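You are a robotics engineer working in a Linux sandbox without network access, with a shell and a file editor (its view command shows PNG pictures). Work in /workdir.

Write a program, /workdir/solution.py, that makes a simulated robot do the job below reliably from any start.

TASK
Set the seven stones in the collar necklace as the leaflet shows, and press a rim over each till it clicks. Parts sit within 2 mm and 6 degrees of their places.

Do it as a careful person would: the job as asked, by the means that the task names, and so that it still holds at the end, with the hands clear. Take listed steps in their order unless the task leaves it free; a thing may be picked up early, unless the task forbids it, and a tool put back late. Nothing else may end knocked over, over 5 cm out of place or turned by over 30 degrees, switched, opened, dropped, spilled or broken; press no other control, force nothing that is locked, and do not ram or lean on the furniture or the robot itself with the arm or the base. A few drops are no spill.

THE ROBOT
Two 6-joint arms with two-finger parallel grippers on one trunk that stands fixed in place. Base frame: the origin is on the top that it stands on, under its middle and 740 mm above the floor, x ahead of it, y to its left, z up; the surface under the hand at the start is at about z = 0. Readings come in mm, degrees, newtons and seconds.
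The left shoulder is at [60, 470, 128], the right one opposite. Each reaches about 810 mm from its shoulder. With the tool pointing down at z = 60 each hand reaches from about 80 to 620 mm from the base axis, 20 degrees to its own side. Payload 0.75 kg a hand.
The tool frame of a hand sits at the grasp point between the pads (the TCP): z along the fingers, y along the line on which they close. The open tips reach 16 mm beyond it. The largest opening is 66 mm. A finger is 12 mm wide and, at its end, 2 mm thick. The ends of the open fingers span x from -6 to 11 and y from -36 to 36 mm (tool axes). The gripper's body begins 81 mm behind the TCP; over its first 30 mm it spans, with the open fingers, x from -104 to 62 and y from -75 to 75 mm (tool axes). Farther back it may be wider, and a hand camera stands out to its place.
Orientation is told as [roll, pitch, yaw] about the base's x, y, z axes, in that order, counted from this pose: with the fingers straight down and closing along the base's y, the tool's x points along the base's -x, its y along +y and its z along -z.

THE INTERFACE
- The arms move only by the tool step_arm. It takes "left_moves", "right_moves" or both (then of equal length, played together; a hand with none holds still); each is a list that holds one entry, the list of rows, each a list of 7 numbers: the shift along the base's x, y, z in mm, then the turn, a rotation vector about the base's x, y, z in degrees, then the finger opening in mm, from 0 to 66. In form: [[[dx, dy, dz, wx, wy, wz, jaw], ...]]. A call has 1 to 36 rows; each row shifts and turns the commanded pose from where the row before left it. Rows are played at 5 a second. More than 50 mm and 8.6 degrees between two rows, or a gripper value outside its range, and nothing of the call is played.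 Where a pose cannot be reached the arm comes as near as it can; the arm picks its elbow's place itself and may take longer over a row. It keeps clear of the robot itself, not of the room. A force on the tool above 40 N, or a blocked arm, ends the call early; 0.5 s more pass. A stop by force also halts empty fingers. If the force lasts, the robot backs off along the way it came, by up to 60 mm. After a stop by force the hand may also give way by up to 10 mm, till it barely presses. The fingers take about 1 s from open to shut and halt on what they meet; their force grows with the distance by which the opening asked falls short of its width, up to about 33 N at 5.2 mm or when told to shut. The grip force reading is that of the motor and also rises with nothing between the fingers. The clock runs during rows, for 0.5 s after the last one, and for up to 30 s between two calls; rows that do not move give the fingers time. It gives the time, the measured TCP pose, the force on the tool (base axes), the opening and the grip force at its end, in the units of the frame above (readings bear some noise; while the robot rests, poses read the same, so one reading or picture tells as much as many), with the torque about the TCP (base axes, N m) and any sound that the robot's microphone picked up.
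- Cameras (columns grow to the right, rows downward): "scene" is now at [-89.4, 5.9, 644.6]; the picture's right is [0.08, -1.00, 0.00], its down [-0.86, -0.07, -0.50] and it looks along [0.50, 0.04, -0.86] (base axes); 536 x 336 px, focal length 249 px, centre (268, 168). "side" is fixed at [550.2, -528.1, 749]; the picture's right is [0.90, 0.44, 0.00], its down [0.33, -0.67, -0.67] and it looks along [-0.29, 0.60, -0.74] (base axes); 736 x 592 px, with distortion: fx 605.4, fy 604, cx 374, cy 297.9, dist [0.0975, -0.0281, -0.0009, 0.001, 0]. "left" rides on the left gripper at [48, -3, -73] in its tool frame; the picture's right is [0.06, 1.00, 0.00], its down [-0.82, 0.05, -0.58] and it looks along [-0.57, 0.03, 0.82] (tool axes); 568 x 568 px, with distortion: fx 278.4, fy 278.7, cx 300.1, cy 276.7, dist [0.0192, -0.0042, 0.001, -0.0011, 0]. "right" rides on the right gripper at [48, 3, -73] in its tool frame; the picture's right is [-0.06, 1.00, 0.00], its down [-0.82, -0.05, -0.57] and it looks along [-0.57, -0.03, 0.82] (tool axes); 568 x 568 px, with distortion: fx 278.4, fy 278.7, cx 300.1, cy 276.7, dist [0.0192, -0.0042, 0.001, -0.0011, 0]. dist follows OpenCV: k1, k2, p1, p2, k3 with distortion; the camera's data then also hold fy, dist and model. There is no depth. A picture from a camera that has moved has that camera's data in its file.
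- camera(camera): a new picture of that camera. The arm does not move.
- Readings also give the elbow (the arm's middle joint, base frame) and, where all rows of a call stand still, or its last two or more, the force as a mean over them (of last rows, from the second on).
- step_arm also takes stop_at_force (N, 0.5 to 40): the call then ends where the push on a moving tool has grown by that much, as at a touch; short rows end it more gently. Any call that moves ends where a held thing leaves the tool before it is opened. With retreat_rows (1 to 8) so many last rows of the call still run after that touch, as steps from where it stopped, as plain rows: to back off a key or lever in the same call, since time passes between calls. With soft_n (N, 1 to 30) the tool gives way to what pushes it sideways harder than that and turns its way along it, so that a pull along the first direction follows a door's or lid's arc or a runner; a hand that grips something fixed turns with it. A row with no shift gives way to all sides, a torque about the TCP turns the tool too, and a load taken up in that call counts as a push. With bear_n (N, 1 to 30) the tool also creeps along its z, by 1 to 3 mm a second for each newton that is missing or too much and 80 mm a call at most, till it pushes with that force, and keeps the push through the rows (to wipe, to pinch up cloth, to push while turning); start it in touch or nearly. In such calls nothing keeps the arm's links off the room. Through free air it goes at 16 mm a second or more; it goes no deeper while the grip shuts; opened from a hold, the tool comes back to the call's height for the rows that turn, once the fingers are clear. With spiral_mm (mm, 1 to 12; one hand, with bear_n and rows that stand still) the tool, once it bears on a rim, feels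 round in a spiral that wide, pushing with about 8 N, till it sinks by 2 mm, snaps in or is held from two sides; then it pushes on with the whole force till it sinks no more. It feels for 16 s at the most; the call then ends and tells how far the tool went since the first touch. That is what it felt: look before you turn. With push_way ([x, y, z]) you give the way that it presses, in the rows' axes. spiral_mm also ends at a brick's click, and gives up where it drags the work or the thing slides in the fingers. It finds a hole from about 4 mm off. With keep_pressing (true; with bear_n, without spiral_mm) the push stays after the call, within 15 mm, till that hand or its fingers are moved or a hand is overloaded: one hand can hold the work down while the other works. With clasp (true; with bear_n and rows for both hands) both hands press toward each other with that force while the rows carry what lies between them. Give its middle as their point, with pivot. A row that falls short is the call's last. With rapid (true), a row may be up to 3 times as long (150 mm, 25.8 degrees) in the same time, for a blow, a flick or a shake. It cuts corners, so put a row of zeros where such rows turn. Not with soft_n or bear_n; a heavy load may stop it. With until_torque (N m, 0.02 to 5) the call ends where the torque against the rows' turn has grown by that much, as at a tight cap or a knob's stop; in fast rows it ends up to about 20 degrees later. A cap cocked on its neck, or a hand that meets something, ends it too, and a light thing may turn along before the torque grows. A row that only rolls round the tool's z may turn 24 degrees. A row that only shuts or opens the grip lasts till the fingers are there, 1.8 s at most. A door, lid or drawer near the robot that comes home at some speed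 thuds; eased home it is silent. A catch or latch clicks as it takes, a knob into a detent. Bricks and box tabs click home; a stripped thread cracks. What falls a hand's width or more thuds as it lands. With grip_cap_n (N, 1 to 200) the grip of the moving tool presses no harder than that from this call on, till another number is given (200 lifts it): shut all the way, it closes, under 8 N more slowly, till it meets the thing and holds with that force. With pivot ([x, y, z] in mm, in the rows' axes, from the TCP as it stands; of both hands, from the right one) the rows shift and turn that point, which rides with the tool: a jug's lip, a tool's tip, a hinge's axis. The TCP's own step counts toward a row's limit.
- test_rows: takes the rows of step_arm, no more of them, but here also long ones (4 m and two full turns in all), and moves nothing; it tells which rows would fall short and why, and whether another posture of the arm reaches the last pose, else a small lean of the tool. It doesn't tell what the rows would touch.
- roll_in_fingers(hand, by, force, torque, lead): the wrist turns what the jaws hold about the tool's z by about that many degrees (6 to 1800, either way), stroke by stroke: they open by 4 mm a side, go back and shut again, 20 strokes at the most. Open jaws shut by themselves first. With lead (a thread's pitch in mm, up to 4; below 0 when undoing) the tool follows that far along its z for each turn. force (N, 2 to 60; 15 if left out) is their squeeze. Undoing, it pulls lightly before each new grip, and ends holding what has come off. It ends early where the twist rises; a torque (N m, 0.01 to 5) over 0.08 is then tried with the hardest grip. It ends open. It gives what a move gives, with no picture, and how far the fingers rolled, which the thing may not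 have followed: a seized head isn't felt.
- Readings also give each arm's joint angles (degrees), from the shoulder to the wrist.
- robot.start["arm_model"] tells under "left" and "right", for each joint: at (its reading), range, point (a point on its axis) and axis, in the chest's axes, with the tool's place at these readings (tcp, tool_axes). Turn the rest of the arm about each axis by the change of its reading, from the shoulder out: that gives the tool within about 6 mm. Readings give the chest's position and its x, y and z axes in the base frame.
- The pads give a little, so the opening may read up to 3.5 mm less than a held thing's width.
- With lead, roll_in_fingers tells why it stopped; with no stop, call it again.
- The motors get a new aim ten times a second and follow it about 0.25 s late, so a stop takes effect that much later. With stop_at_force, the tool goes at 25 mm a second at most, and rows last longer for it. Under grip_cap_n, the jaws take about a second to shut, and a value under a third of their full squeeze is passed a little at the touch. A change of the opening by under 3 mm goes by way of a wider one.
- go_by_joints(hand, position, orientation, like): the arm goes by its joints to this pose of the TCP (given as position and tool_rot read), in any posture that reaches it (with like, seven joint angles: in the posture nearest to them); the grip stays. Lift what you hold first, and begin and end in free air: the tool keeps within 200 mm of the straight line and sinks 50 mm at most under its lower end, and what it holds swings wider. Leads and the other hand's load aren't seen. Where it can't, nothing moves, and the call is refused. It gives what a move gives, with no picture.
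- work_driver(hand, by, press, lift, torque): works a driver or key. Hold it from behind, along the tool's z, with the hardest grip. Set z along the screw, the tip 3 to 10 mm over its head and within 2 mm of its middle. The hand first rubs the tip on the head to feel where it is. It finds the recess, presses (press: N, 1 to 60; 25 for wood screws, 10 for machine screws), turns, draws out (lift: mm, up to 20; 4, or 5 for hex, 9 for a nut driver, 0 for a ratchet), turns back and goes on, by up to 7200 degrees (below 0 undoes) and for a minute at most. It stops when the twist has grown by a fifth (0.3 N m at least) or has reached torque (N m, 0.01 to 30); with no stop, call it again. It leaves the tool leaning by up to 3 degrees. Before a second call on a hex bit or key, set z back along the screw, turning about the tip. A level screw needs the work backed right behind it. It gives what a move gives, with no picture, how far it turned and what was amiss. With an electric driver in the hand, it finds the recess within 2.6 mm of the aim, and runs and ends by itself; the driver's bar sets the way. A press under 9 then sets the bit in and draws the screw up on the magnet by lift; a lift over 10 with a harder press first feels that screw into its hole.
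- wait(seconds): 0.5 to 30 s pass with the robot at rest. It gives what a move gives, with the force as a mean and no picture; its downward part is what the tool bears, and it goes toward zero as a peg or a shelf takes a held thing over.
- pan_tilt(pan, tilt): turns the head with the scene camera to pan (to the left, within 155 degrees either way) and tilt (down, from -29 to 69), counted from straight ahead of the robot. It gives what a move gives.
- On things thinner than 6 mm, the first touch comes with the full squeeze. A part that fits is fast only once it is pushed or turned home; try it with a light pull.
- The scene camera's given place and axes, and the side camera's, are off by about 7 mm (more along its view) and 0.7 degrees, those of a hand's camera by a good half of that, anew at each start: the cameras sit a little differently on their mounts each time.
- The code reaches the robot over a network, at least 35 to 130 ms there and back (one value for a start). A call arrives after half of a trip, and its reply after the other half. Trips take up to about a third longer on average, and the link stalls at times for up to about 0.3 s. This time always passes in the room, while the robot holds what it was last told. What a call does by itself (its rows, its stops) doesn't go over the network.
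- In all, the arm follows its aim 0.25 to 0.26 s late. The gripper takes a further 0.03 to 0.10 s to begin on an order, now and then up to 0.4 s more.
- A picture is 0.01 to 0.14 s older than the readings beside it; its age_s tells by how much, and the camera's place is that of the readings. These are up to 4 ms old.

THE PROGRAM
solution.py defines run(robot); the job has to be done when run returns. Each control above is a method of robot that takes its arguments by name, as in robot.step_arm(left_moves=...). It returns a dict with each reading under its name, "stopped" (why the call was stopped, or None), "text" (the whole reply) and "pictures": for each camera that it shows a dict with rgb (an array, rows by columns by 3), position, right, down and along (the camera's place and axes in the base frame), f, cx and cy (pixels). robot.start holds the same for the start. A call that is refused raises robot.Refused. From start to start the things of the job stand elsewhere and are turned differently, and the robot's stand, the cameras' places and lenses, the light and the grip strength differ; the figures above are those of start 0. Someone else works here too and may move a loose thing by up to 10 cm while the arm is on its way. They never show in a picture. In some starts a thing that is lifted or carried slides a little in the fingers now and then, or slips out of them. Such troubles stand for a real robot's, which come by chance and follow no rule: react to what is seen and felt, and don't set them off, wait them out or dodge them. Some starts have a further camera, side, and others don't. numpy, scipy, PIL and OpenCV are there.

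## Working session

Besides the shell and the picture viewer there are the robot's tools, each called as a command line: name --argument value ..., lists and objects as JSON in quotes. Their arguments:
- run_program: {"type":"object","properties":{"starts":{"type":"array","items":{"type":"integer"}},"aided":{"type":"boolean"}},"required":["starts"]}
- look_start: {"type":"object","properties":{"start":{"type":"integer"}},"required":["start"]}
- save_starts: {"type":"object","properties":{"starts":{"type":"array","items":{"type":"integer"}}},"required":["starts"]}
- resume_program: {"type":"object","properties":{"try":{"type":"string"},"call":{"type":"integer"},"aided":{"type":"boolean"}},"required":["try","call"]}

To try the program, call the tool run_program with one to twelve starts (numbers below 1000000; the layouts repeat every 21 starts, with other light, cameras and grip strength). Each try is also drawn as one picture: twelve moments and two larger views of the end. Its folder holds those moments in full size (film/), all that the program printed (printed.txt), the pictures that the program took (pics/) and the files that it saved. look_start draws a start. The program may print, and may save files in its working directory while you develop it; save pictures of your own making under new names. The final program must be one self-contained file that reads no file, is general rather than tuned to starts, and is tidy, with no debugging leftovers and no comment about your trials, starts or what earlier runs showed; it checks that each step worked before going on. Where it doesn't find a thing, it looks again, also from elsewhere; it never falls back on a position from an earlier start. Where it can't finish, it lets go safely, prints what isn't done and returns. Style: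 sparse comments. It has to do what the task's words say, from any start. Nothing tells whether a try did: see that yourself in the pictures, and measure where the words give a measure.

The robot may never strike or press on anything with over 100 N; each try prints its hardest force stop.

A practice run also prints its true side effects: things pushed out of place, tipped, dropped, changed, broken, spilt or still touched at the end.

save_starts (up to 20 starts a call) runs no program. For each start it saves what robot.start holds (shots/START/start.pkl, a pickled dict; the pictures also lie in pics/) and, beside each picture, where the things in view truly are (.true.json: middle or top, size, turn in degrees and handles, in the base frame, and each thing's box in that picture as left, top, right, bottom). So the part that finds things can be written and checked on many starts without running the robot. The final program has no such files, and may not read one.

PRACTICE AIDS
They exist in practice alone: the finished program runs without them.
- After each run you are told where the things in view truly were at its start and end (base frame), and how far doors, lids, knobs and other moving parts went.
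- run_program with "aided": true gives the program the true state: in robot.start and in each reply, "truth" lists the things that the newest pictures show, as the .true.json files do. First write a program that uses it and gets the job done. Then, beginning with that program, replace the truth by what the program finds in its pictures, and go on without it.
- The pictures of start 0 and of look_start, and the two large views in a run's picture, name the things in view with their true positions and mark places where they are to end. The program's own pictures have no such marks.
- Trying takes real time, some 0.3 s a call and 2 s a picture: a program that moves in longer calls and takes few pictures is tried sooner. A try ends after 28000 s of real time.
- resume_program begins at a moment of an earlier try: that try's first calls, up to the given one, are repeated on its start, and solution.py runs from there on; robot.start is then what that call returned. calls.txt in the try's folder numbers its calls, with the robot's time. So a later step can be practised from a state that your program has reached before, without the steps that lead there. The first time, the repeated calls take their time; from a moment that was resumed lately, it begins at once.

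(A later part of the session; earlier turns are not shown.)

run_program --starts '[30,42,43,44,45,46,47,48,49,50,51,52]' --aided true

```text
start 30: the program ran to its end; ended at 729 s after 334 calls; force stops 0; side effects: none; picture: runs/015_start30/film.png
truly, at the start (base frame, mm): turquoise cabochon middle [225.0, 241.0, 12.0], turned 0.0 degrees; carnelian cabochon middle [390.0, 248.0, 22.0], turned 127.0 degrees; carnelian cabochon middle [390.0, 124.0, 22.0], turned 164.0 degrees; moonstone cabochon middle [300.0, 209.0, 22.0], turned -159.0 degrees; moonstone cabochon middle [300.0, 117.0, 22.0], turned -122.0 degrees; lapis cabochon middle [300.0, 163.0, 22.0], turned -85.0 degrees; lapis cabochon middle [300.0, 255.0, 22.0], turned -48.0 degrees; large bezel rim middle [390.0, -226.0, 20.0], turned 90.0 degrees; medium bezel rim middle [390.0, -164.0, 20.0], turned 90.0 degrees; medium bezel rim middle [390.0, -288.0, 20.0], turned 90.0 degrees; small bezel rim middle [300.0, -295.0, 20.0], turned 90.0 degrees; small bezel rim middle [300.0, -249.0, 20.0], turned 90.0 degrees; small bezel rim middle [300.0, -203.0, 20.0], turned 90.0 degrees; small bezel rim middle [300.0, -157.0, 20.0], turned 90.0 degrees; collar setting block middle [335.0, -20.0, 24.0], turned -90.0 degrees; green work board middle [375.0, -20.0, 8.0], turned -90.0 degrees
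truly, at the end (base frame, mm): turquoise cabochon middle [260.0, -19.0, 44.0], turned -104.0 degrees; carnelian cabochon middle [268.0, -55.0, 43.0], turned -162.0 degrees; carnelian cabochon middle [268.0, 17.0, 43.0], turned 155.0 degrees; moonstone cabochon middle [287.0, -81.0, 43.0], turned -84.0 degrees; moonstone cabochon middle [287.0, 43.0, 43.0], turned 161.0 degrees; lapis cabochon middle [311.0, 60.0, 43.0], turned -151.0 degrees; lapis cabochon middle [312.0, -98.0, 43.0], turned 48.0 degrees; large bezel rim middle [260.0, -19.0, 41.0], turned 75.0 degrees; medium bezel rim middle [268.0, 17.0, 41.0], turned 51.0 degrees; medium bezel rim middle [268.0, -55.0, 41.0], turned 100.0 degrees; small bezel rim middle [312.0, -98.0, 41.0], turned 157.0 degrees; small bezel rim middle [311.0, 60.0, 41.0], turned 9.0 degrees; small bezel rim middle [287.0, -81.0, 41.0], turned 137.0 degrees; small bezel rim middle [286.0, 43.0, 41.0], turned 43.0 degrees; purple cloth middle [377.0, -473.0, 0.0], its own corners [[249.0, -343.0, 1.0], [245.0, -592.0, 1.0], [497.0, -599.0, 1.0], [501.0, -350.0, 2.0]], 100% lying open; collar setting block middle [334.0, -19.0, 24.0], turned -90.0 degrees
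injected: caught again
injected: caught again
All stones and rims are set.
END calls 334 pics 85 sim 729 real 889 cpu 27

start 42: the program ran to its end; ended at 760 s after 327 calls; force stops 0; side effects: none; picture: runs/015_start42/film.png
truly, at the start (base frame, mm): turquoise cabochon middle [186.0, 225.0, 14.0], turned -118.0 degrees; carnelian cabochon middle [340.0, 248.0, 22.0], turned 127.0 degrees; carnelian cabochon middle [340.0, 124.0, 22.0], turned 164.0 degrees; moonstone cabochon middle [250.0, 209.0, 22.0], turned -159.0 degrees; moonstone cabochon middle [250.0, 117.0, 22.0], turned -122.0 degrees; lapis cabochon middle [250.0, 163.0, 22.0], turned -85.0 degrees; lapis cabochon middle [250.0, 255.0, 22.0], turned -48.0 degrees; large bezel rim middle [340.0, -226.0, 20.0], turned 90.0 degrees; medium bezel rim middle [340.0, -164.0, 20.0], turned 90.0 degrees; medium bezel rim middle [340.0, -288.0, 20.0], turned 90.0 degrees; small bezel rim middle [250.0, -295.0, 20.0], turned 90.0 degrees; small bezel rim middle [250.0, -249.0, 20.0], turned 90.0 degrees; small bezel rim middle [250.0, -203.0, 20.0], turned 90.0 degrees; small bezel rim middle [250.0, -157.0, 20.0], turned 90.0 degrees; collar setting block middle [285.0, -20.0, 24.0], turned -90.0 degrees; green work board middle [325.0, -20.0, 8.0], turned -90.0 degrees
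truly, at the end (base frame, mm): turquoise cabochon middle [211.0, -22.0, 44.0], turned -134.0 degrees; carnelian cabochon middle [218.0, -58.0, 43.0], turned 169.0 degrees; carnelian cabochon middle [218.0, 15.0, 43.0], turned 155.0 degrees; moonstone cabochon middle [237.0, -84.0, 43.0], turned -82.0 degrees; moonstone cabochon middle [237.0, 41.0, 43.0], turned 176.0 degrees; lapis cabochon middle [262.0, 57.0, 43.0], turned -150.0 degrees; lapis cabochon middle [262.0, -100.0, 43.0], turned 47.0 degrees; large bezel rim middle [210.0, -22.0, 41.0], turned 75.0 degrees; medium bezel rim middle [218.0, 15.0, 41.0], turned 50.0 degrees; medium bezel rim middle [219.0, -58.0, 41.0], turned 100.0 degrees; small bezel rim middle [263.0, -100.0, 41.0], turned 157.0 degrees; small bezel rim middle [262.0, 58.0, 41.0], turned -25.0 degrees; small bezel rim middle [238.0, -84.0, 41.0], turned 137.0 degrees; small bezel rim middle [237.0, 41.0, 41.0], turned 58.0 degrees; purple cloth middle [327.0, -473.0, 0.0], its own corners [[199.0, -343.0, 1.0], [195.0, -592.0, 1.0], [447.0, -599.0, 1.0], [451.0, -350.0, 2.0]], 100% lying open; collar setting block middle [284.0, -21.0, 24.0], turned -90.0 degrees
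injected: caught again
injected: caught again
injected drop
All stones and rims are set.
END calls 327 pics 89 sim 760 real 945 cpu 37

start 43: the program ran to its end; ended at 917 s after 420 calls; force stops 0; side effects: none; picture: runs/015_start43/film.png
truly, at the start (base frame, mm): turquoise cabochon middle [438.0, 249.0, 14.0], turned -24.0 degrees; carnelian cabochon middle [340.0, 248.0, 22.0], turned 127.0 degrees; carnelian cabochon middle [340.0, 124.0, 22.0], turned 164.0 degrees; moonstone cabochon middle [250.0, 209.0, 22.0], turned -159.0 degrees; moonstone cabochon middle [250.0, 117.0, 22.0], turned -122.0 degrees; lapis cabochon middle [250.0, 163.0, 22.0], turned -85.0 degrees; lapis cabochon middle [250.0, 255.0, 22.0], turned -48.0 degrees; large bezel rim middle [340.0, -226.0, 20.0], turned 90.0 degrees; medium bezel rim middle [340.0, -164.0, 20.0], turned 90.0 degrees; medium bezel rim middle [340.0, -288.0, 20.0], turned 90.0 degrees; small bezel rim middle [250.0, -295.0, 20.0], turned 90.0 degrees; small bezel rim middle [250.0, -249.0, 20.0], turned 90.0 degrees; small bezel rim middle [250.0, -203.0, 20.0], turned 90.0 degrees; small bezel rim middle [250.0, -157.0, 20.0], turned 90.0 degrees; collar setting block middle [285.0, -20.0, 24.0], turned -90.0 degrees; green work board middle [325.0, -20.0, 8.0], turned -90.0 degrees
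truly, at the end (base frame, mm): turquoise cabochon middle [211.0, -21.0, 44.0], turned -24.0 degrees; carnelian cabochon middle [219.0, -57.0, 43.0], turned -149.0 degrees; carnelian cabochon middle [218.0, 16.0, 43.0], turned 155.0 degrees; moonstone cabochon middle [238.0, -83.0, 43.0], turned -96.0 degrees; moonstone cabochon middle [237.0, 42.0, 43.0], turned 75.0 degrees; lapis cabochon middle [262.0, 58.0, 43.0], turned 156.0 degrees; lapis cabochon middle [263.0, -100.0, 43.0], turned 34.0 degrees; large bezel rim middle [211.0, -21.0, 41.0], turned 76.0 degrees; medium bezel rim middle [219.0, 16.0, 41.0], turned 51.0 degrees; medium bezel rim middle [219.0, -57.0, 41.0], turned 101.0 degrees; small bezel rim middle [263.0, -99.0, 41.0], turned -164.0 degrees; small bezel rim middle [262.0, 58.0, 41.0], turned 8.0 degrees; small bezel rim middle [238.0, -83.0, 41.0], turned 137.0 degrees; small bezel rim middle [237.0, 42.0, 41.0], turned 59.0 degrees; purple cloth middle [327.0, -474.0, 0.0], its own corners [[199.0, -343.0, 1.0], [194.0, -592.0, 1.0], [447.0, -599.0, 1.0], [451.0, -350.0, 2.0]], 100% lying open; collar setting block middle [285.0, -20.0, 24.0], turned -90.0 degrees
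injected: caught again
the moonstone does not sit in its place
the moonstone does not sit in its place
the lapis does not sit in its place
injected drop
All stones and rims are set.
END calls 420 pics 110 sim 917 real 1120 cpu 44

start 44: the program ran to its end; ended at 717 s after 334 calls; force stops 0; side effects: none; picture: runs/015_start44/film.png
truly, at the start (base frame, mm): turquoise cabochon middle [244.0, 299.0, 6.0], turned 165.0 degrees; carnelian cabochon middle [390.0, 248.0, 22.0], turned 127.0 degrees; carnelian cabochon middle [390.0, 124.0, 22.0], turned 164.0 degrees; moonstone cabochon middle [300.0, 209.0, 22.0], turned -159.0 degrees; moonstone cabochon middle [300.0, 117.0, 22.0], turned -122.0 degrees; lapis cabochon middle [300.0, 163.0, 22.0], turned -85.0 degrees; lapis cabochon middle [300.0, 255.0, 22.0], turned -48.0 degrees; large bezel rim middle [390.0, -226.0, 20.0], turned 90.0 degrees; medium bezel rim middle [390.0, -164.0, 20.0], turned 90.0 degrees; medium bezel rim middle [390.0, -288.0, 20.0], turned 90.0 degrees; small bezel rim middle [300.0, -295.0, 20.0], turned 90.0 degrees; small bezel rim middle [300.0, -249.0, 20.0], turned 90.0 degrees; small bezel rim middle [300.0, -203.0, 20.0], turned 90.0 degrees; small bezel rim middle [300.0, -157.0, 20.0], turned 90.0 degrees; collar setting block middle [335.0, -20.0, 24.0], turned -90.0 degrees; green work board middle [375.0, -20.0, 8.0], turned -90.0 degrees
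truly, at the end (base frame, mm): turquoise cabochon middle [261.0, -20.0, 44.0], turned 148.0 degrees; carnelian cabochon middle [269.0, -56.0, 43.0], turned -76.0 degrees; carnelian cabochon middle [269.0, 16.0, 43.0], turned 154.0 degrees; moonstone cabochon middle [288.0, -82.0, 43.0], turned -81.0 degrees; moonstone cabochon middle [288.0, 42.0, 43.0], turned 167.0 degrees; lapis cabochon middle [312.0, 59.0, 43.0], turned -151.0 degrees; lapis cabochon middle [313.0, -99.0, 43.0], turned 49.0 degrees; large bezel rim middle [261.0, -20.0, 41.0], turned 75.0 degrees; medium bezel rim middle [269.0, 16.0, 41.0], turned 50.0 degrees; medium bezel rim middle [269.0, -57.0, 41.0], turned 101.0 degrees; small bezel rim middle [313.0, -99.0, 41.0], turned 157.0 degrees; small bezel rim middle [312.0, 59.0, 41.0], turned 21.0 degrees; small bezel rim middle [288.0, -83.0, 41.0], turned 137.0 degrees; small bezel rim middle [288.0, 42.0, 41.0], turned 42.0 degrees; purple cloth middle [377.0, -473.0, 0.0], its own corners [[249.0, -343.0, 1.0], [245.0, -592.0, 1.0], [497.0, -599.0, 1.0], [501.0, -350.0, 2.0]], 100% lying open; collar setting block middle [335.0, -20.0, 24.0], turned -90.0 degrees
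injected: caught again
injected: caught again
the carnelian slipped out of the fingers
injected: caught again
All stones and rims are set.
END calls 334 pics 82 sim 717 real 880 cpu 28

start 45: the program ran to its end; ended at 672 s after 302 calls; force stops 0; side effects: none; picture: runs/015_start45/film.png
truly, at the start (base frame, mm): turquoise cabochon middle [410.0, 306.0, 14.0], turned -55.0 degrees; carnelian cabochon middle [340.0, 348.0, 22.0], turned 127.0 degrees; carnelian cabochon middle [340.0, 224.0, 22.0], turned 164.0 degrees; moonstone cabochon middle [250.0, 309.0, 22.0], turned -159.0 degrees; moonstone cabochon middle [250.0, 217.0, 22.0], turned -122.0 degrees; lapis cabochon middle [250.0, 263.0, 22.0], turned -85.0 degrees; lapis cabochon middle [250.0, 355.0, 22.0], turned -48.0 degrees; large bezel rim middle [340.0, -126.0, 20.0], turned 90.0 degrees; medium bezel rim middle [340.0, -64.0, 20.0], turned 90.0 degrees; medium bezel rim middle [340.0, -188.0, 20.0], turned 90.0 degrees; small bezel rim middle [250.0, -195.0, 20.0], turned 90.0 degrees; small bezel rim middle [250.0, -149.0, 20.0], turned 90.0 degrees; small bezel rim middle [250.0, -103.0, 20.0], turned 90.0 degrees; small bezel rim middle [250.0, -57.0, 20.0], turned 90.0 degrees; purple cloth middle [327.0, -374.0, 0.0], its own corners [[199.0, -243.0, 1.0], [194.0, -492.0, 1.0], [447.0, -499.0, 1.0], [451.0, -250.0, 2.0]], 100% lying open; collar setting block middle [285.0, 80.0, 24.0], turned -90.0 degrees
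truly, at the end (base frame, mm): turquoise cabochon middle [211.0, 78.0, 44.0], turned 7.0 degrees; carnelian cabochon middle [219.0, 42.0, 43.0], turned 168.0 degrees; carnelian cabochon middle [219.0, 115.0, 43.0], turned 154.0 degrees; moonstone cabochon middle [238.0, 16.0, 43.0], turned -117.0 degrees; moonstone cabochon middle [238.0, 141.0, 43.0], turned 176.0 degrees; lapis cabochon middle [262.0, 157.0, 43.0], turned -151.0 degrees; lapis cabochon middle [263.0, 0.0, 43.0], turned 17.0 degrees; large bezel rim middle [211.0, 78.0, 41.0], turned -104.0 degrees; medium bezel rim middle [219.0, 115.0, 41.0], turned -128.0 degrees; medium bezel rim middle [219.0, 42.0, 41.0], turned 100.0 degrees; small bezel rim middle [263.0, 0.0, 41.0], turned 156.0 degrees; small bezel rim middle [263.0, 157.0, 41.0], turned -157.0 degrees; small bezel rim middle [238.0, 16.0, 41.0], turned 137.0 degrees; small bezel rim middle [238.0, 141.0, 41.0], turned -122.0 degrees; purple cloth middle [327.0, -374.0, 0.0], its own corners [[199.0, -243.0, 1.0], [194.0, -492.0, 1.0], [447.0, -499.0, 1.0], [451.0, -250.0, 2.0]], 100% lying open; collar setting block middle [285.0, 79.0, 24.0], turned -90.0 degrees
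the turquoise is no longer where it was
All stones and rims are set.
END calls 302 pics 74 sim 672 real 813 cpu 27

start 46: the program ran to its end; ended at 648 s after 292 calls; force stops 0; side effects: none; picture: runs/015_start46/film.png
truly, at the start (base frame, mm): turquoise cabochon middle [488.0, 200.0, 14.0], turned -33.0 degrees; carnelian cabochon middle [390.0, 248.0, 22.0], turned 127.0 degrees; carnelian cabochon middle [390.0, 124.0, 22.0], turned 164.0 degrees; moonstone cabochon middle [300.0, 209.0, 22.0], turned -159.0 degrees; moonstone cabochon middle [300.0, 117.0, 22.0], turned -122.0 degrees; lapis cabochon middle [300.0, 163.0, 22.0], turned -85.0 degrees; lapis cabochon middle [300.0, 255.0, 22.0], turned -48.0 degrees; large bezel rim middle [390.0, -226.0, 20.0], turned 90.0 degrees; medium bezel rim middle [390.0, -164.0, 20.0], turned 90.0 degrees; medium bezel rim middle [390.0, -288.0, 20.0], turned 90.0 degrees; small bezel rim middle [300.0, -295.0, 20.0], turned 90.0 degrees; small bezel rim middle [300.0, -249.0, 20.0], turned 90.0 degrees; small bezel rim middle [300.0, -203.0, 20.0], turned 90.0 degrees; small bezel rim middle [300.0, -157.0, 20.0], turned 90.0 degrees; collar setting block middle [335.0, -20.0, 24.0], turned -90.0 degrees; green work board middle [375.0, -20.0, 8.0], turned -90.0 degrees
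truly, at the end (base frame, mm): turquoise cabochon middle [261.0, -21.0, 44.0], turned -33.0 degrees; carnelian cabochon middle [269.0, -57.0, 43.0], turned -176.0 degrees; carnelian cabochon middle [269.0, 16.0, 43.0], turned 154.0 degrees; moonstone cabochon middle [288.0, -83.0, 43.0], turned -83.0 degrees; moonstone cabochon middle [288.0, 41.0, 43.0], turned 177.0 degrees; lapis cabochon middle [312.0, 58.0, 43.0], turned -151.0 degrees; lapis cabochon middle [313.0, -100.0, 43.0], turned 48.0 degrees; large bezel rim middle [261.0, -21.0, 41.0], turned 75.0 degrees; medium bezel rim middle [269.0, 16.0, 41.0], turned 50.0 degrees; medium bezel rim middle [269.0, -57.0, 41.0], turned 100.0 degrees; small bezel rim middle [312.0, -100.0, 41.0], turned 156.0 degrees; small bezel rim middle [312.0, 58.0, 41.0], turned 8.0 degrees; small bezel rim middle [287.0, -83.0, 41.0], turned 136.0 degrees; small bezel rim middle [288.0, 42.0, 41.0], turned 43.0 degrees; purple cloth middle [377.0, -474.0, 0.0], its own corners [[249.0, -343.0, 1.0], [244.0, -592.0, 1.0], [497.0, -599.0, 1.0], [501.0, -350.0, 2.0]], 100% lying open; collar setting block middle [335.0, -21.0, 24.0], turned -90.0 degrees
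injected: caught again
All stones and rims are set.
END calls 292 pics 76 sim 648 real 777 cpu 25

start 47: the program ran to its end; ended at 757 s after 359 calls; force stops 0; side effects: none; picture: runs/015_start47/film.png
truly, at the start (base frame, mm): turquoise cabochon middle [155.0, 108.0, 6.0], turned -80.0 degrees; carnelian cabochon middle [340.0, 298.0, 22.0], turned 127.0 degrees; carnelian cabochon middle [340.0, 174.0, 22.0], turned 164.0 degrees; moonstone cabochon middle [250.0, 259.0, 22.0], turned -159.0 degrees; moonstone cabochon middle [250.0, 167.0, 22.0], turned -122.0 degrees; lapis cabochon middle [250.0, 213.0, 22.0], turned -85.0 degrees; lapis cabochon middle [250.0, 305.0, 22.0], turned -48.0 degrees; large bezel rim middle [340.0, -176.0, 20.0], turned 90.0 degrees; medium bezel rim middle [340.0, -114.0, 20.0], turned 90.0 degrees; medium bezel rim middle [340.0, -238.0, 20.0], turned 90.0 degrees; small bezel rim middle [250.0, -245.0, 20.0], turned 90.0 degrees; small bezel rim middle [250.0, -199.0, 20.0], turned 90.0 degrees; small bezel rim middle [250.0, -153.0, 20.0], turned 90.0 degrees; small bezel rim middle [250.0, -107.0, 20.0], turned 90.0 degrees; collar setting block middle [285.0, 30.0, 24.0], turned -90.0 degrees; green work board middle [325.0, 30.0, 8.0], turned -90.0 degrees
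truly, at the end (base frame, mm): turquoise cabochon middle [211.0, 30.0, 44.0], turned 172.0 degrees; carnelian cabochon middle [219.0, -7.0, 43.0], turned 168.0 degrees; carnelian cabochon middle [220.0, 66.0, 43.0], turned 155.0 degrees; moonstone cabochon middle [238.0, -32.0, 43.0], turned -112.0 degrees; moonstone cabochon middle [238.0, 92.0, 43.0], turned 128.0 degrees; lapis cabochon middle [263.0, 109.0, 43.0], turned -153.0 degrees; lapis cabochon middle [263.0, -49.0, 43.0], turned 17.0 degrees; large bezel rim middle [211.0, 30.0, 41.0], turned 76.0 degrees; medium bezel rim middle [219.0, 66.0, 41.0], turned 34.0 degrees; medium bezel rim middle [219.0, -7.0, 41.0], turned 101.0 degrees; small bezel rim middle [263.0, -49.0, 41.0], turned 156.0 degrees; small bezel rim middle [263.0, 109.0, 41.0], turned 9.0 degrees; small bezel rim middle [238.0, -33.0, 41.0], turned 137.0 degrees; small bezel rim middle [238.0, 92.0, 41.0], turned 42.0 degrees; purple cloth middle [327.0, -424.0, 0.0], its own corners [[199.0, -293.0, 1.0], [194.0, -542.0, 1.0], [447.0, -549.0, 1.0], [451.0, -300.0, 2.0]], 100% lying open; collar setting block middle [285.0, 30.0, 24.0], turned -90.0 degrees
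the turquoise does not sit in its place
the moonstone does not sit in its place
injected: caught again
the fingers did not close on a small rim
the small rim is no longer where it was
the small rim is no longer where it was
All stones and rims are set.
END calls 359 pics 95 sim 757 real 945 cpu 35

start 48: the program ran to its end; ended at 670 s after 294 calls; force stops 0; side effects: none; picture: runs/015_start48/film.png
truly, at the start (base frame, mm): turquoise cabochon middle [398.0, 365.0, 6.0], turned -17.0 degrees; carnelian cabochon middle [390.0, 298.0, 22.0], turned 127.0 degrees; carnelian cabochon middle [390.0, 174.0, 22.0], turned 164.0 degrees; moonstone cabochon middle [300.0, 259.0, 22.0], turned -159.0 degrees; moonstone cabochon middle [300.0, 167.0, 22.0], turned -122.0 degrees; lapis cabochon middle [300.0, 213.0, 22.0], turned -85.0 degrees; lapis cabochon middle [300.0, 305.0, 22.0], turned -48.0 degrees; large bezel rim middle [390.0, -176.0, 20.0], turned 90.0 degrees; medium bezel rim middle [390.0, -114.0, 20.0], turned 90.0 degrees; medium bezel rim middle [390.0, -238.0, 20.0], turned 90.0 degrees; small bezel rim middle [300.0, -245.0, 20.0], turned 90.0 degrees; small bezel rim middle [300.0, -199.0, 20.0], turned 90.0 degrees; small bezel rim middle [300.0, -153.0, 20.0], turned 90.0 degrees; small bezel rim middle [300.0, -107.0, 20.0], turned 90.0 degrees; collar setting block middle [335.0, 30.0, 24.0], turned -90.0 degrees; green work board middle [375.0, 30.0, 8.0], turned -90.0 degrees
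truly, at the end (base frame, mm): turquoise cabochon middle [260.0, 30.0, 44.0], turned -17.0 degrees; carnelian cabochon middle [269.0, -6.0, 43.0], turned 168.0 degrees; carnelian cabochon middle [268.0, 66.0, 43.0], turned 154.0 degrees; moonstone cabochon middle [287.0, -32.0, 43.0], turned -113.0 degrees; moonstone cabochon middle [287.0, 92.0, 43.0], turned 177.0 degrees; lapis cabochon middle [312.0, 109.0, 43.0], turned -151.0 degrees; lapis cabochon middle [312.0, -49.0, 43.0], turned 168.0 degrees; large bezel rim middle [260.0, 30.0, 41.0], turned -89.0 degrees; medium bezel rim middle [268.0, 66.0, 41.0], turned -115.0 degrees; medium bezel rim middle [268.0, -6.0, 41.0], turned 100.0 degrees; small bezel rim middle [312.0, -49.0, 41.0], turned 156.0 degrees; small bezel rim middle [312.0, 109.0, 41.0], turned -142.0 degrees; small bezel rim middle [287.0, -32.0, 41.0], turned 136.0 degrees; small bezel rim middle [287.0, 93.0, 41.0], turned -107.0 degrees; purple cloth middle [377.0, -423.0, 0.0], its own corners [[249.0, -293.0, 1.0], [245.0, -542.0, 1.0], [497.0, -549.0, 1.0], [501.0, -300.0, 2.0]], 100% lying open; collar setting block middle [334.0, 30.0, 24.0], turned -90.0 degrees
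All stones and rims are set.
END calls 294 pics 73 sim 670 real 796 cpu 25

start 49: the program ran to its end; ended at 742 s after 328 calls; force stops 0; side effects: none; picture: runs/015_start49/film.png
truly, at the start (base frame, mm): turquoise cabochon middle [202.0, 117.0, 6.0], turned -94.0 degrees; carnelian cabochon middle [390.0, 248.0, 22.0], turned 127.0 degrees; carnelian cabochon middle [390.0, 124.0, 22.0], turned 164.0 degrees; moonstone cabochon middle [300.0, 209.0, 22.0], turned -159.0 degrees; moonstone cabochon middle [300.0, 117.0, 22.0], turned -122.0 degrees; lapis cabochon middle [300.0, 163.0, 22.0], turned -85.0 degrees; lapis cabochon middle [300.0, 255.0, 22.0], turned -48.0 degrees; large bezel rim middle [390.0, -226.0, 20.0], turned 90.0 degrees; medium bezel rim middle [390.0, -164.0, 20.0], turned 90.0 degrees; medium bezel rim middle [390.0, -288.0, 20.0], turned 90.0 degrees; small bezel rim middle [300.0, -295.0, 20.0], turned 90.0 degrees; small bezel rim middle [300.0, -249.0, 20.0], turned 90.0 degrees; small bezel rim middle [300.0, -203.0, 20.0], turned 90.0 degrees; small bezel rim middle [300.0, -157.0, 20.0], turned 90.0 degrees; collar setting block middle [335.0, -20.0, 24.0], turned -90.0 degrees; green work board middle [375.0, -20.0, 8.0], turned -90.0 degrees
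truly, at the end (base frame, mm): turquoise cabochon middle [261.0, -22.0, 44.0], turned -124.0 degrees; carnelian cabochon middle [269.0, -58.0, 43.0], turned -162.0 degrees; carnelian cabochon middle [268.0, 15.0, 43.0], turned 154.0 degrees; moonstone cabochon middle [288.0, -84.0, 43.0], turned -97.0 degrees; moonstone cabochon middle [287.0, 41.0, 43.0], turned 178.0 degrees; lapis cabochon middle [311.0, 57.0, 43.0], turned -150.0 degrees; lapis cabochon middle [313.0, -100.0, 43.0], turned 50.0 degrees; large bezel rim middle [260.0, -22.0, 41.0], turned 76.0 degrees; medium bezel rim middle [268.0, 14.0, 41.0], turned 51.0 degrees; medium bezel rim middle [269.0, -58.0, 41.0], turned 101.0 degrees; small bezel rim middle [313.0, -100.0, 41.0], turned 157.0 degrees; small bezel rim middle [311.0, 57.0, 41.0], turned 9.0 degrees; small bezel rim middle [288.0, -84.0, 41.0], turned 137.0 degrees; small bezel rim middle [286.0, 41.0, 41.0], turned 44.0 degrees; purple cloth middle [377.0, -474.0, 0.0], its own corners [[249.0, -343.0, 1.0], [244.0, -592.0, 1.0], [497.0, -599.0, 1.0], [501.0, -350.0, 2.0]], 100% lying open; collar setting block middle [334.0, -21.0, 24.0], turned -89.0 degrees
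the turquoise is no longer where it was
All stones and rims are set.
END calls 328 pics 81 sim 742 real 889 cpu 40

start 50: the program ran to its end; ended at 885 s after 387 calls; force stops 0; side effects: none; picture: runs/015_start50/film.png
truly, at the start (base frame, mm): turquoise cabochon middle [183.0, 345.0, 6.0], turned -138.0 degrees; carnelian cabochon middle [340.0, 298.0, 22.0], turned 127.0 degrees; carnelian cabochon middle [340.0, 174.0, 22.0], turned 164.0 degrees; moonstone cabochon middle [250.0, 259.0, 22.0], turned -159.0 degrees; moonstone cabochon middle [250.0, 167.0, 22.0], turned -122.0 degrees; lapis cabochon middle [250.0, 213.0, 22.0], turned -85.0 degrees; lapis cabochon middle [250.0, 305.0, 22.0], turned -48.0 degrees; large bezel rim middle [340.0, -176.0, 20.0], turned 90.0 degrees; medium bezel rim middle [340.0, -114.0, 20.0], turned 90.0 degrees; medium bezel rim middle [340.0, -238.0, 20.0], turned 90.0 degrees; small bezel rim middle [250.0, -245.0, 20.0], turned 90.0 degrees; small bezel rim middle [250.0, -199.0, 20.0], turned 90.0 degrees; small bezel rim middle [250.0, -153.0, 20.0], turned 90.0 degrees; small bezel rim middle [250.0, -107.0, 20.0], turned 90.0 degrees; collar setting block middle [285.0, 30.0, 24.0], turned -90.0 degrees; green work board middle [325.0, 30.0, 8.0], turned -90.0 degrees
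truly, at the end (base frame, mm): turquoise cabochon middle [210.0, 28.0, 44.0], turned -154.0 degrees; carnelian cabochon middle [218.0, -8.0, 43.0], turned 171.0 degrees; carnelian cabochon middle [218.0, 65.0, 43.0], turned 155.0 degrees; moonstone cabochon middle [238.0, -34.0, 43.0], turned -112.0 degrees; moonstone cabochon middle [236.0, 91.0, 43.0], turned 173.0 degrees; lapis cabochon middle [261.0, 107.0, 43.0], turned -150.0 degrees; lapis cabochon middle [262.0, -50.0, 43.0], turned 12.0 degrees; large bezel rim middle [210.0, 28.0, 41.0], turned 75.0 degrees; medium bezel rim middle [218.0, 65.0, 41.0], turned 36.0 degrees; medium bezel rim middle [218.0, -8.0, 41.0], turned 100.0 degrees; small bezel rim middle [262.0, -50.0, 41.0], turned 157.0 degrees; small bezel rim middle [261.0, 108.0, 41.0], turned 9.0 degrees; small bezel rim middle [237.0, -34.0, 41.0], turned 137.0 degrees; small bezel rim middle [236.0, 91.0, 41.0], turned 43.0 degrees; purple cloth middle [327.0, -424.0, 0.0], its own corners [[199.0, -293.0, 1.0], [194.0, -542.0, 1.0], [447.0, -549.0, 1.0], [451.0, -300.0, 2.0]], 100% lying open; collar setting block middle [284.0, 29.0, 24.0], turned -90.0 degrees
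injected drop
injected: caught again
injected: caught again
injected: caught again
All stones and rims are set.
END calls 387 pics 99 sim 885 real 1077 cpu 48

start 51: the program ran to its end; ended at 850 s after 373 calls; force stops 0; side effects: none; picture: runs/015_start51/film.png
truly, at the start (base frame, mm): turquoise cabochon middle [225.0, 241.0, 12.0], turned 0.0 degrees; carnelian cabochon middle [390.0, 248.0, 22.0], turned 127.0 degrees; carnelian cabochon middle [390.0, 124.0, 22.0], turned 164.0 degrees; moonstone cabochon middle [300.0, 209.0, 22.0], turned -159.0 degrees; moonstone cabochon middle [300.0, 117.0, 22.0], turned -122.0 degrees; lapis cabochon middle [300.0, 163.0, 22.0], turned -85.0 degrees; lapis cabochon middle [300.0, 255.0, 22.0], turned -48.0 degrees; large bezel rim middle [390.0, -226.0, 20.0], turned 90.0 degrees; medium bezel rim middle [390.0, -164.0, 20.0], turned 90.0 degrees; medium bezel rim middle [390.0, -288.0, 20.0], turned 90.0 degrees; small bezel rim middle [300.0, -295.0, 20.0], turned 90.0 degrees; small bezel rim middle [300.0, -249.0, 20.0], turned 90.0 degrees; small bezel rim middle [300.0, -203.0, 20.0], turned 90.0 degrees; small bezel rim middle [300.0, -157.0, 20.0], turned 90.0 degrees; collar setting block middle [335.0, -20.0, 24.0], turned -90.0 degrees; green work board middle [375.0, -20.0, 8.0], turned -90.0 degrees
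truly, at the end (base frame, mm): turquoise cabochon middle [260.0, -21.0, 44.0], turned -104.0 degrees; carnelian cabochon middle [269.0, -58.0, 43.0], turned -163.0 degrees; carnelian cabochon middle [269.0, 15.0, 43.0], turned 155.0 degrees; moonstone cabochon middle [287.0, -83.0, 43.0], turned -82.0 degrees; moonstone cabochon middle [287.0, 41.0, 43.0], turned 179.0 degrees; lapis cabochon middle [311.0, 58.0, 43.0], turned -151.0 degrees; lapis cabochon middle [313.0, -100.0, 43.0], turned 50.0 degrees; large bezel rim middle [260.0, -21.0, 41.0], turned 76.0 degrees; medium bezel rim middle [268.0, 15.0, 41.0], turned 51.0 degrees; medium bezel rim middle [269.0, -57.0, 41.0], turned 101.0 degrees; small bezel rim middle [313.0, -100.0, 41.0], turned 157.0 degrees; small bezel rim middle [312.0, 58.0, 41.0], turned 9.0 degrees; small bezel rim middle [288.0, -83.0, 41.0], turned 137.0 degrees; small bezel rim middle [287.0, 41.0, 41.0], turned 42.0 degrees; purple cloth middle [377.0, -474.0, 0.0], its own corners [[249.0, -343.0, 1.0], [244.0, -592.0, 1.0], [497.0, -599.0, 1.0], [501.0, -350.0, 2.0]], 100% lying open; collar setting block middle [334.0, -21.0, 24.0], turned -90.0 degrees
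injected drop
injected: caught again
injected: caught again
All stones and rims are set.
END calls 373 pics 93 sim 850 real 1024 cpu 42

start 52: the program ran to its end; ended at 630 s after 292 calls; force stops 0; side effects: none; picture: runs/015_start52/film.png
truly, at the start (base frame, mm): turquoise cabochon middle [338.0, 425.0, 6.0], turned 159.0 degrees; carnelian cabochon middle [340.0, 348.0, 22.0], turned 127.0 degrees; carnelian cabochon middle [340.0, 224.0, 22.0], turned 164.0 degrees; moonstone cabochon middle [250.0, 309.0, 22.0], turned -159.0 degrees; moonstone cabochon middle [250.0, 217.0, 22.0], turned -122.0 degrees; lapis cabochon middle [250.0, 263.0, 22.0], turned -85.0 degrees; lapis cabochon middle [250.0, 355.0, 22.0], turned -48.0 degrees; large bezel rim middle [340.0, -126.0, 20.0], turned 90.0 degrees; medium bezel rim middle [340.0, -64.0, 20.0], turned 90.0 degrees; medium bezel rim middle [340.0, -188.0, 20.0], turned 90.0 degrees; small bezel rim middle [250.0, -195.0, 20.0], turned 90.0 degrees; small bezel rim middle [250.0, -149.0, 20.0], turned 90.0 degrees; small bezel rim middle [250.0, -103.0, 20.0], turned 90.0 degrees; small bezel rim middle [250.0, -57.0, 20.0], turned 90.0 degrees; purple cloth middle [327.0, -374.0, 0.0], its own corners [[199.0, -243.0, 1.0], [194.0, -492.0, 1.0], [447.0, -499.0, 1.0], [451.0, -250.0, 2.0]], 100% lying open; collar setting block middle [285.0, 80.0, 24.0], turned -90.0 degrees
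truly, at the end (base frame, mm): turquoise cabochon middle [211.0, 79.0, 44.0], turned 159.0 degrees; carnelian cabochon middle [219.0, 42.0, 43.0], turned 169.0 degrees; carnelian cabochon middle [219.0, 115.0, 43.0], turned 155.0 degrees; moonstone cabochon middle [238.0, 16.0, 43.0], turned -112.0 degrees; moonstone cabochon middle [238.0, 141.0, 43.0], turned 178.0 degrees; lapis cabochon middle [262.0, 158.0, 43.0], turned -151.0 degrees; lapis cabochon middle [263.0, 0.0, 43.0], turned 18.0 degrees; large bezel rim middle [211.0, 79.0, 41.0], turned -104.0 degrees; medium bezel rim middle [219.0, 115.0, 41.0], turned -127.0 degrees; medium bezel rim middle [219.0, 42.0, 41.0], turned 101.0 degrees; small bezel rim middle [263.0, 0.0, 41.0], turned 157.0 degrees; small bezel rim middle [262.0, 158.0, 41.0], turned -149.0 degrees; small bezel rim middle [238.0, 16.0, 41.0], turned 137.0 degrees; small bezel rim middle [238.0, 141.0, 41.0], turned -123.0 degrees; purple cloth middle [327.0, -374.0, 0.0], its own corners [[199.0, -243.0, 1.0], [194.0, -492.0, 1.0], [447.0, -499.0, 1.0], [451.0, -250.0, 2.0]], 100% lying open; collar setting block middle [285.0, 79.0, 24.0], turned -90.0 degrees
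All stones and rims are set.
END calls 292 pics 73 sim 630 real 768 cpu 26
```

```bash
cd /workdir; for s in 43 47; do echo == $s; grep -B14 -A3 "does not sit" runs/015_start$s/dev.txt | grep -v TEXT | cut -c1-210; done
```

```text
== 43
104 t=208 INSERT left 1 [-47.36  62.43  37.8 ]
    105 move l go d=86.7 miss [ 0.3   1.36 -0.31] F [-1.9, 3.6, -2.0] reach 471 
  106 look l  tips [-47.93  63.88  58.76] yaw -136 lean [-0.01  0.05] corr [-0.38  0.1  -0.04] 131 0.67 blk [-0.02  0.05 -0.03] op 18.5
  fit check_load insert moonstone shift [ 0.32 -0.16  0.  ] share 0.70 truth-model [ 0.73 -0.08 -0.34] tilt 2
    107 move l go d=14.1 miss [ 0.49 -0.41 -1.15] F [5.0, -9.8, 1.0] reach 471 
  108 look l  tips [-46.7   61.59  43.86] yaw -137 lean [0.22 0.  ] corr [0.33 0.11 0.13] 111 0.60 blk [ 0.02 -0.01 -0.06] op 18.5
    109 move l nudge d=0.6 miss [ 0.49 -0.24  0.01] F [0.9, -0.6, -2.2] reach 471 
    110 move l nudge d=5.5 miss [-0.1   0.82  3.07] F [-3.8, 8.8, -3.7] reach 471 contact
    111 move l nudge d=3.1 miss [ 0.54 -0.38  4.09] F [-5.8, 12.7, -2.9] reach 469 contact
    112 move l nudge d=4.2 miss [ 0.27 -0.79  3.28] F [0.2, -0.1, -1.0] reach 469 contact
  release at [-46.68  63.69  40.29] tips [-46.92  63.43  41.7 ]
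    114 move l go d=20.0 miss [ 0.18  0.35 -1.22] F [5.7, -12.3, 1.2] reach 470 
  115 look l  tips [-47.    63.67  60.3 ] yaw -136 lean [0.05 0.12] corr [ 0.07  0.27 -0.14] 120 0.71 blk [ 0.08 -0.08 -0.11] op 26.0
  fit shows_stone insert moonstone shift [0.32 0.21 0.  ] share 0.92 truth-model [-0.   -0.39  0.2 ] tilt 0
PRINT the moonstone does not sit in its place
115 t=227 RECOVER left 1 
    116 move l go d=39.7 miss [-1.28 -0.25 -0.14] F [5.1, -10.8, 1.5] reach 470 
    117 move l go d=40.1 miss [-0.73 -0.28  0.35] F [5.5, -11.2, 4.4] reach 470 
--
    123 move l nudge d=1.1 miss [-0.13  0.6  -0.86] F [-5.3, 8.4, -4.5] reach 470 
  hold moonstone [-47.24  63.24  37.8 ] tilt 0 offset [-0.08  0.    5.35] op 18.5 truth-model [ 0.24 -1.24  1.2 ] tilt 1
124 t=244 INSERT left 1 [-47.1   62.54  37.8 ]
    125 move l go d=20.0 miss [-0.29  0.32 -1.16] F [-3.3, 8.0, -5.4] reach 471 
  126 look l  tips [-47.31  63.34  62.  ] yaw -137 lean [0.07 0.29] corr [-0.01  0.21 -0.14] 135 0.69 blk [ 0.07  0.08 -0.06] op 18.5
  fit check_load insert moonstone shift [-1.97 -1.86  0.  ] share 0.68 truth-model [-0.65 -0.32  1.35] tilt 1
    127 move l go d=13.4 miss [0.98 0.32 0.71] F [-1.5, 3.1, -2.2] reach 471 
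  128 look l  tips [-44.69  63.76  49.6 ] yaw -137 lean [0.11 0.17] corr [0.1  0.14 0.26] 103 0.54 blk [ 0.09  0.06 -0.07] op 18.5
    129 move l nudge d=1.3 miss [0.35 0.25 0.38] F [-0.2, -1.9, 0.2] reach 471 
    130 move l nudge d=7.7 miss [-0.24  0.05  1.6 ] F [0.9, -0.9, 0.5] reach 470 contact
  release at [-47.25  63.5   38.61] tips [-46.06  64.49  43.97]
    132 move l go d=20.0 miss [ 0.23  0.37 -0.95] F [2.8, -4.8, -0.2] reach 469 
  133 look l  tips [-46.45  65.09  62.81] yaw -137 lean [0.11 0.05] corr [ 0.02  0.09 -0.08] 121 0.71 blk [ 0.03  0.08 -0.1 ] op 26.3
  fit shows_stone insert moonstone shift [-0.6  -0.69  0.  ] share 0.70 truth-model [ 0.06 -0.54  0.2 ] tilt 0
PRINT the moonstone does not sit in its place
133 t=258 RECOVER left 1 
    134 move l go d=37.2 miss [ 0.32 -0.96 -1.86] F [6.4, -13.6, 1.1] reach 469 
    135 move l go d=41.9 miss [-0.23  0.94 -1.33] F [1.9, -2.0, -0.6] reach 470 
--
182 t=365 INSERT left 0 [-22.27  77.92  37.8 ]
    183 move l go d=114.0 miss [-0.78 -0.28 -1.35] F [-3.2, 6.0, -5.1] reach 468 
  184 look l  tips [-23.35  78.19  59.27] yaw -156 lean [-0.   -0.08] corr [-0.11  0.03 -0.22] 101 0.78 blk [ 0.37 -0.83  0.07] op 18.2
  fit check_load insert lapis shift [-0.3  -0.04  0.  ] share 0.93 truth-model [-0.45 -0.1   0.74] tilt 1
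    185 move l go d=13.0 miss [-0.54  0.45 -0.92] F [-3.1, 5.6, -4.7] reach 468 
  186 look l  tips [-22.32  78.47  45.21] yaw -157 lean [-0.05  0.21] corr [-0.04 -0.01 -0.29] 84 0.76 blk [ 0.42 -0.75  0.02] op 18.2
    187 move l nudge d=1.0 miss [-0.35  0.1   0.5 ] F [-3.7, 6.7, -2.2] reach 468 
    188 move l nudge d=5.8 miss [-0.2   0.13  2.49] F [-4.2, 5.6, -2.4] reach 467 contact
    189 move l nudge d=2.5 miss [ 0.28 -0.32  2.48] F [-3.8, 5.2, -2.5] reach 466 contact
    190 move l nudge d=2.5 miss [ 0.28 -0.29  2.56] F [-4.2, 8.6, -3.3] reach 466 contact
  release at [-22.65  79.25  39.56] tips [-22.27  79.36  42.57]
    192 move l go d=20.0 miss [ 0.34 -1.92  1.96] F [5.4, -10.7, 1.3] reach 467 
  193 look l  tips [-21.92  76.95  63.83] yaw -156 lean [-0.07 -0.02] corr [ 0.07  0.26 -0.4 ] 89 0.74 blk [ 0.37 -0.64 -0.16] op 25.8
  fit shows_stone insert lapis shift [-1.57  0.08  0.  ] share 0.95 truth-model [-1.31 -0.29 -0.8 ] tilt 8
PRINT the lapis does not sit in its place
193 t=384 RECOVER left 0 
    194 move l go d=36.2 miss [-0.47 -0.36  0.16] F [4.9, -11.7, 2.5] reach 469 
    195 move l go d=39.8 miss [ 0.51 -0.16 -0.71] F [1.2, -5.3, 0.7] reach 469 
== 47
  hold turquoise [-129.75   78.03    0.  ] tilt 0 offset [0.76 0.   2.73] op 28.4 truth-model [-0.25 -0.03  0.  ] tilt 0
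33 t=62 INSERT left 3 [-74.07   0.08  37.8 ]
    34 move l go d=111.8 miss [-0.99  2.46 -0.43] F [-1.1, 3.5, -1.3] reach 463 
  35 look l  tips [-75.52   2.18  60.33] yaw -90 lean [-0.24  0.23] corr [-0.7   0.51 -0.01] 349 0.77 blk [-0.07  0.07 -0.02] op 28.4
  fit check_load insert turquoise shift [-0.22 -0.54  0.  ] share 0.98 truth-model [ 0.53 -0.95 -0.6 ] tilt 0
    36 move l go d=14.6 miss [ 0.07 -0.96 -1.39] F [-1.0, 0.2, -1.4] reach 463 
  37 look l  tips [-73.94  -1.12  44.74] yaw -90 lean [-0.07 -0.12] corr [-0.26  0.03  0.25] 319 0.73 blk [-0.07  0.06 -0.02] op 28.4
    38 move l nudge d=5.1 miss [ 0.74 -1.08  3.  ] F [-1.4, 3.7, 1.4] reach 463 contact
    39 move l nudge d=3.1 miss [-0.02 -0.73  2.9 ] F [-5.1, 13.3, -1.5] reach 463 contact
    40 move l nudge d=3.0 miss [-0.01 -0.58  2.9 ] F [-5.1, 15.0, -2.3] reach 463 contact
  release at [-73.91  -1.14  39.9 ] tips [-73.91  -1.61  42.63]
    42 move l go d=20.0 miss [ 0.31  1.23 -3.71] F [1.7, -3.1, -2.8] reach 464 
  43 look l  tips [-72.64   0.21  59.5 ] yaw -90 lean [-0.19  0.28] corr [ 0.47  0.21 -0.07] 388 0.79 blk [-0.04  0.11  0.03] op 36.3
  fit shows_stone insert turquoise shift [ 0.24 -1.88  0.  ] share 0.91 truth-model [ 0.04 -1.07 -0.8 ] tilt 6
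PRINT the turquoise does not sit in its place
43 t=81 RECOVER left 3 
    44 move l go d=40.5 miss [-0.09 -0.5  -0.54] F [2.7, -7.3, -0.6] reach 463 
    45 move l go d=40.5 miss [ 0.08 -0.32 -0.29] F [0.2, -2.6, -0.6] reach 463 
--
  96 look l  tips [-46.59  62.2   61.27] yaw -137 lean [0.06 0.02] corr [ 0.28 -0.22 -0.05] 143 0.59 blk [-0.04  0.15 -0.08] op 18.8
  fit check_load insert moonstone shift [-0.23 -0.1   0.  ] share 0.93 truth-model [ 0.04  0.28 -0.53] tilt 2
    97 move l go d=16.2 miss [-0.31  0.98 -0.21] F [-1.1, 0.2, -2.9] reach 416 
  98 look l  tips [-47.46  62.75  44.94] yaw -137 lean [0.11 0.05] corr [ 0.05 -0.01  0.09] 114 0.48 blk [-0.02  0.17 -0.1 ] op 18.8
    99 move l nudge d=1.1 miss [ 0.9  -0.43  0.36] F [1.1, -2.2, -1.2] reach 416 
    100 move l nudge d=1.0 miss [ 0.86 -0.24  0.  ] F [0.4, 0.2, -2.2] reach 416 
    101 move l nudge d=0.9 miss [ 0.36  0.2  -0.09] F [1.8, -3.2, -0.3] reach 416 
    102 move l nudge d=6.6 miss [-0.09 -0.04  2.49] F [-2.5, 1.6, -2.2] reach 414 contact
    103 move l nudge d=2.6 miss [ 0.35 -0.57  2.41] F [1.6, -4.5, -0.8] reach 414 contact
    104 move l nudge d=2.5 miss [ 0.31 -0.43  2.4 ] F [-2.5, 3.0, -0.7] reach 414 contact
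  release at [-46.94  63.39  39.4 ] tips [-47.4   62.94  41.13]
    106 move l go d=20.0 miss [ 0.71 -0.23  1.47] F [1.7, -1.7, -1.0] reach 415 
  107 look l  tips [-45.87  63.02  62.51] yaw -137 lean [-0.13 -0.03] corr [-0.17  0.15 -0.17] 129 0.59 blk [ 0.02  0.29 -0.12] op 26.7
  fit shows_stone insert moonstone shift [ 0.   -0.35  0.  ] share 0.80 truth-model [ 0.06 -0.77  0.2 ] tilt 0
PRINT the moonstone does not sit in its place
107 t=204 RECOVER left 1 
    108 move l go d=37.5 miss [ 0.46  1.74 -0.27] F [-1.5, 4.8, -4.8] reach 415 
    109 move l go d=40.3 miss [ 0.64 -1.71 -0.16] F [6.7, -12.1, 3.3] reach 414 
```

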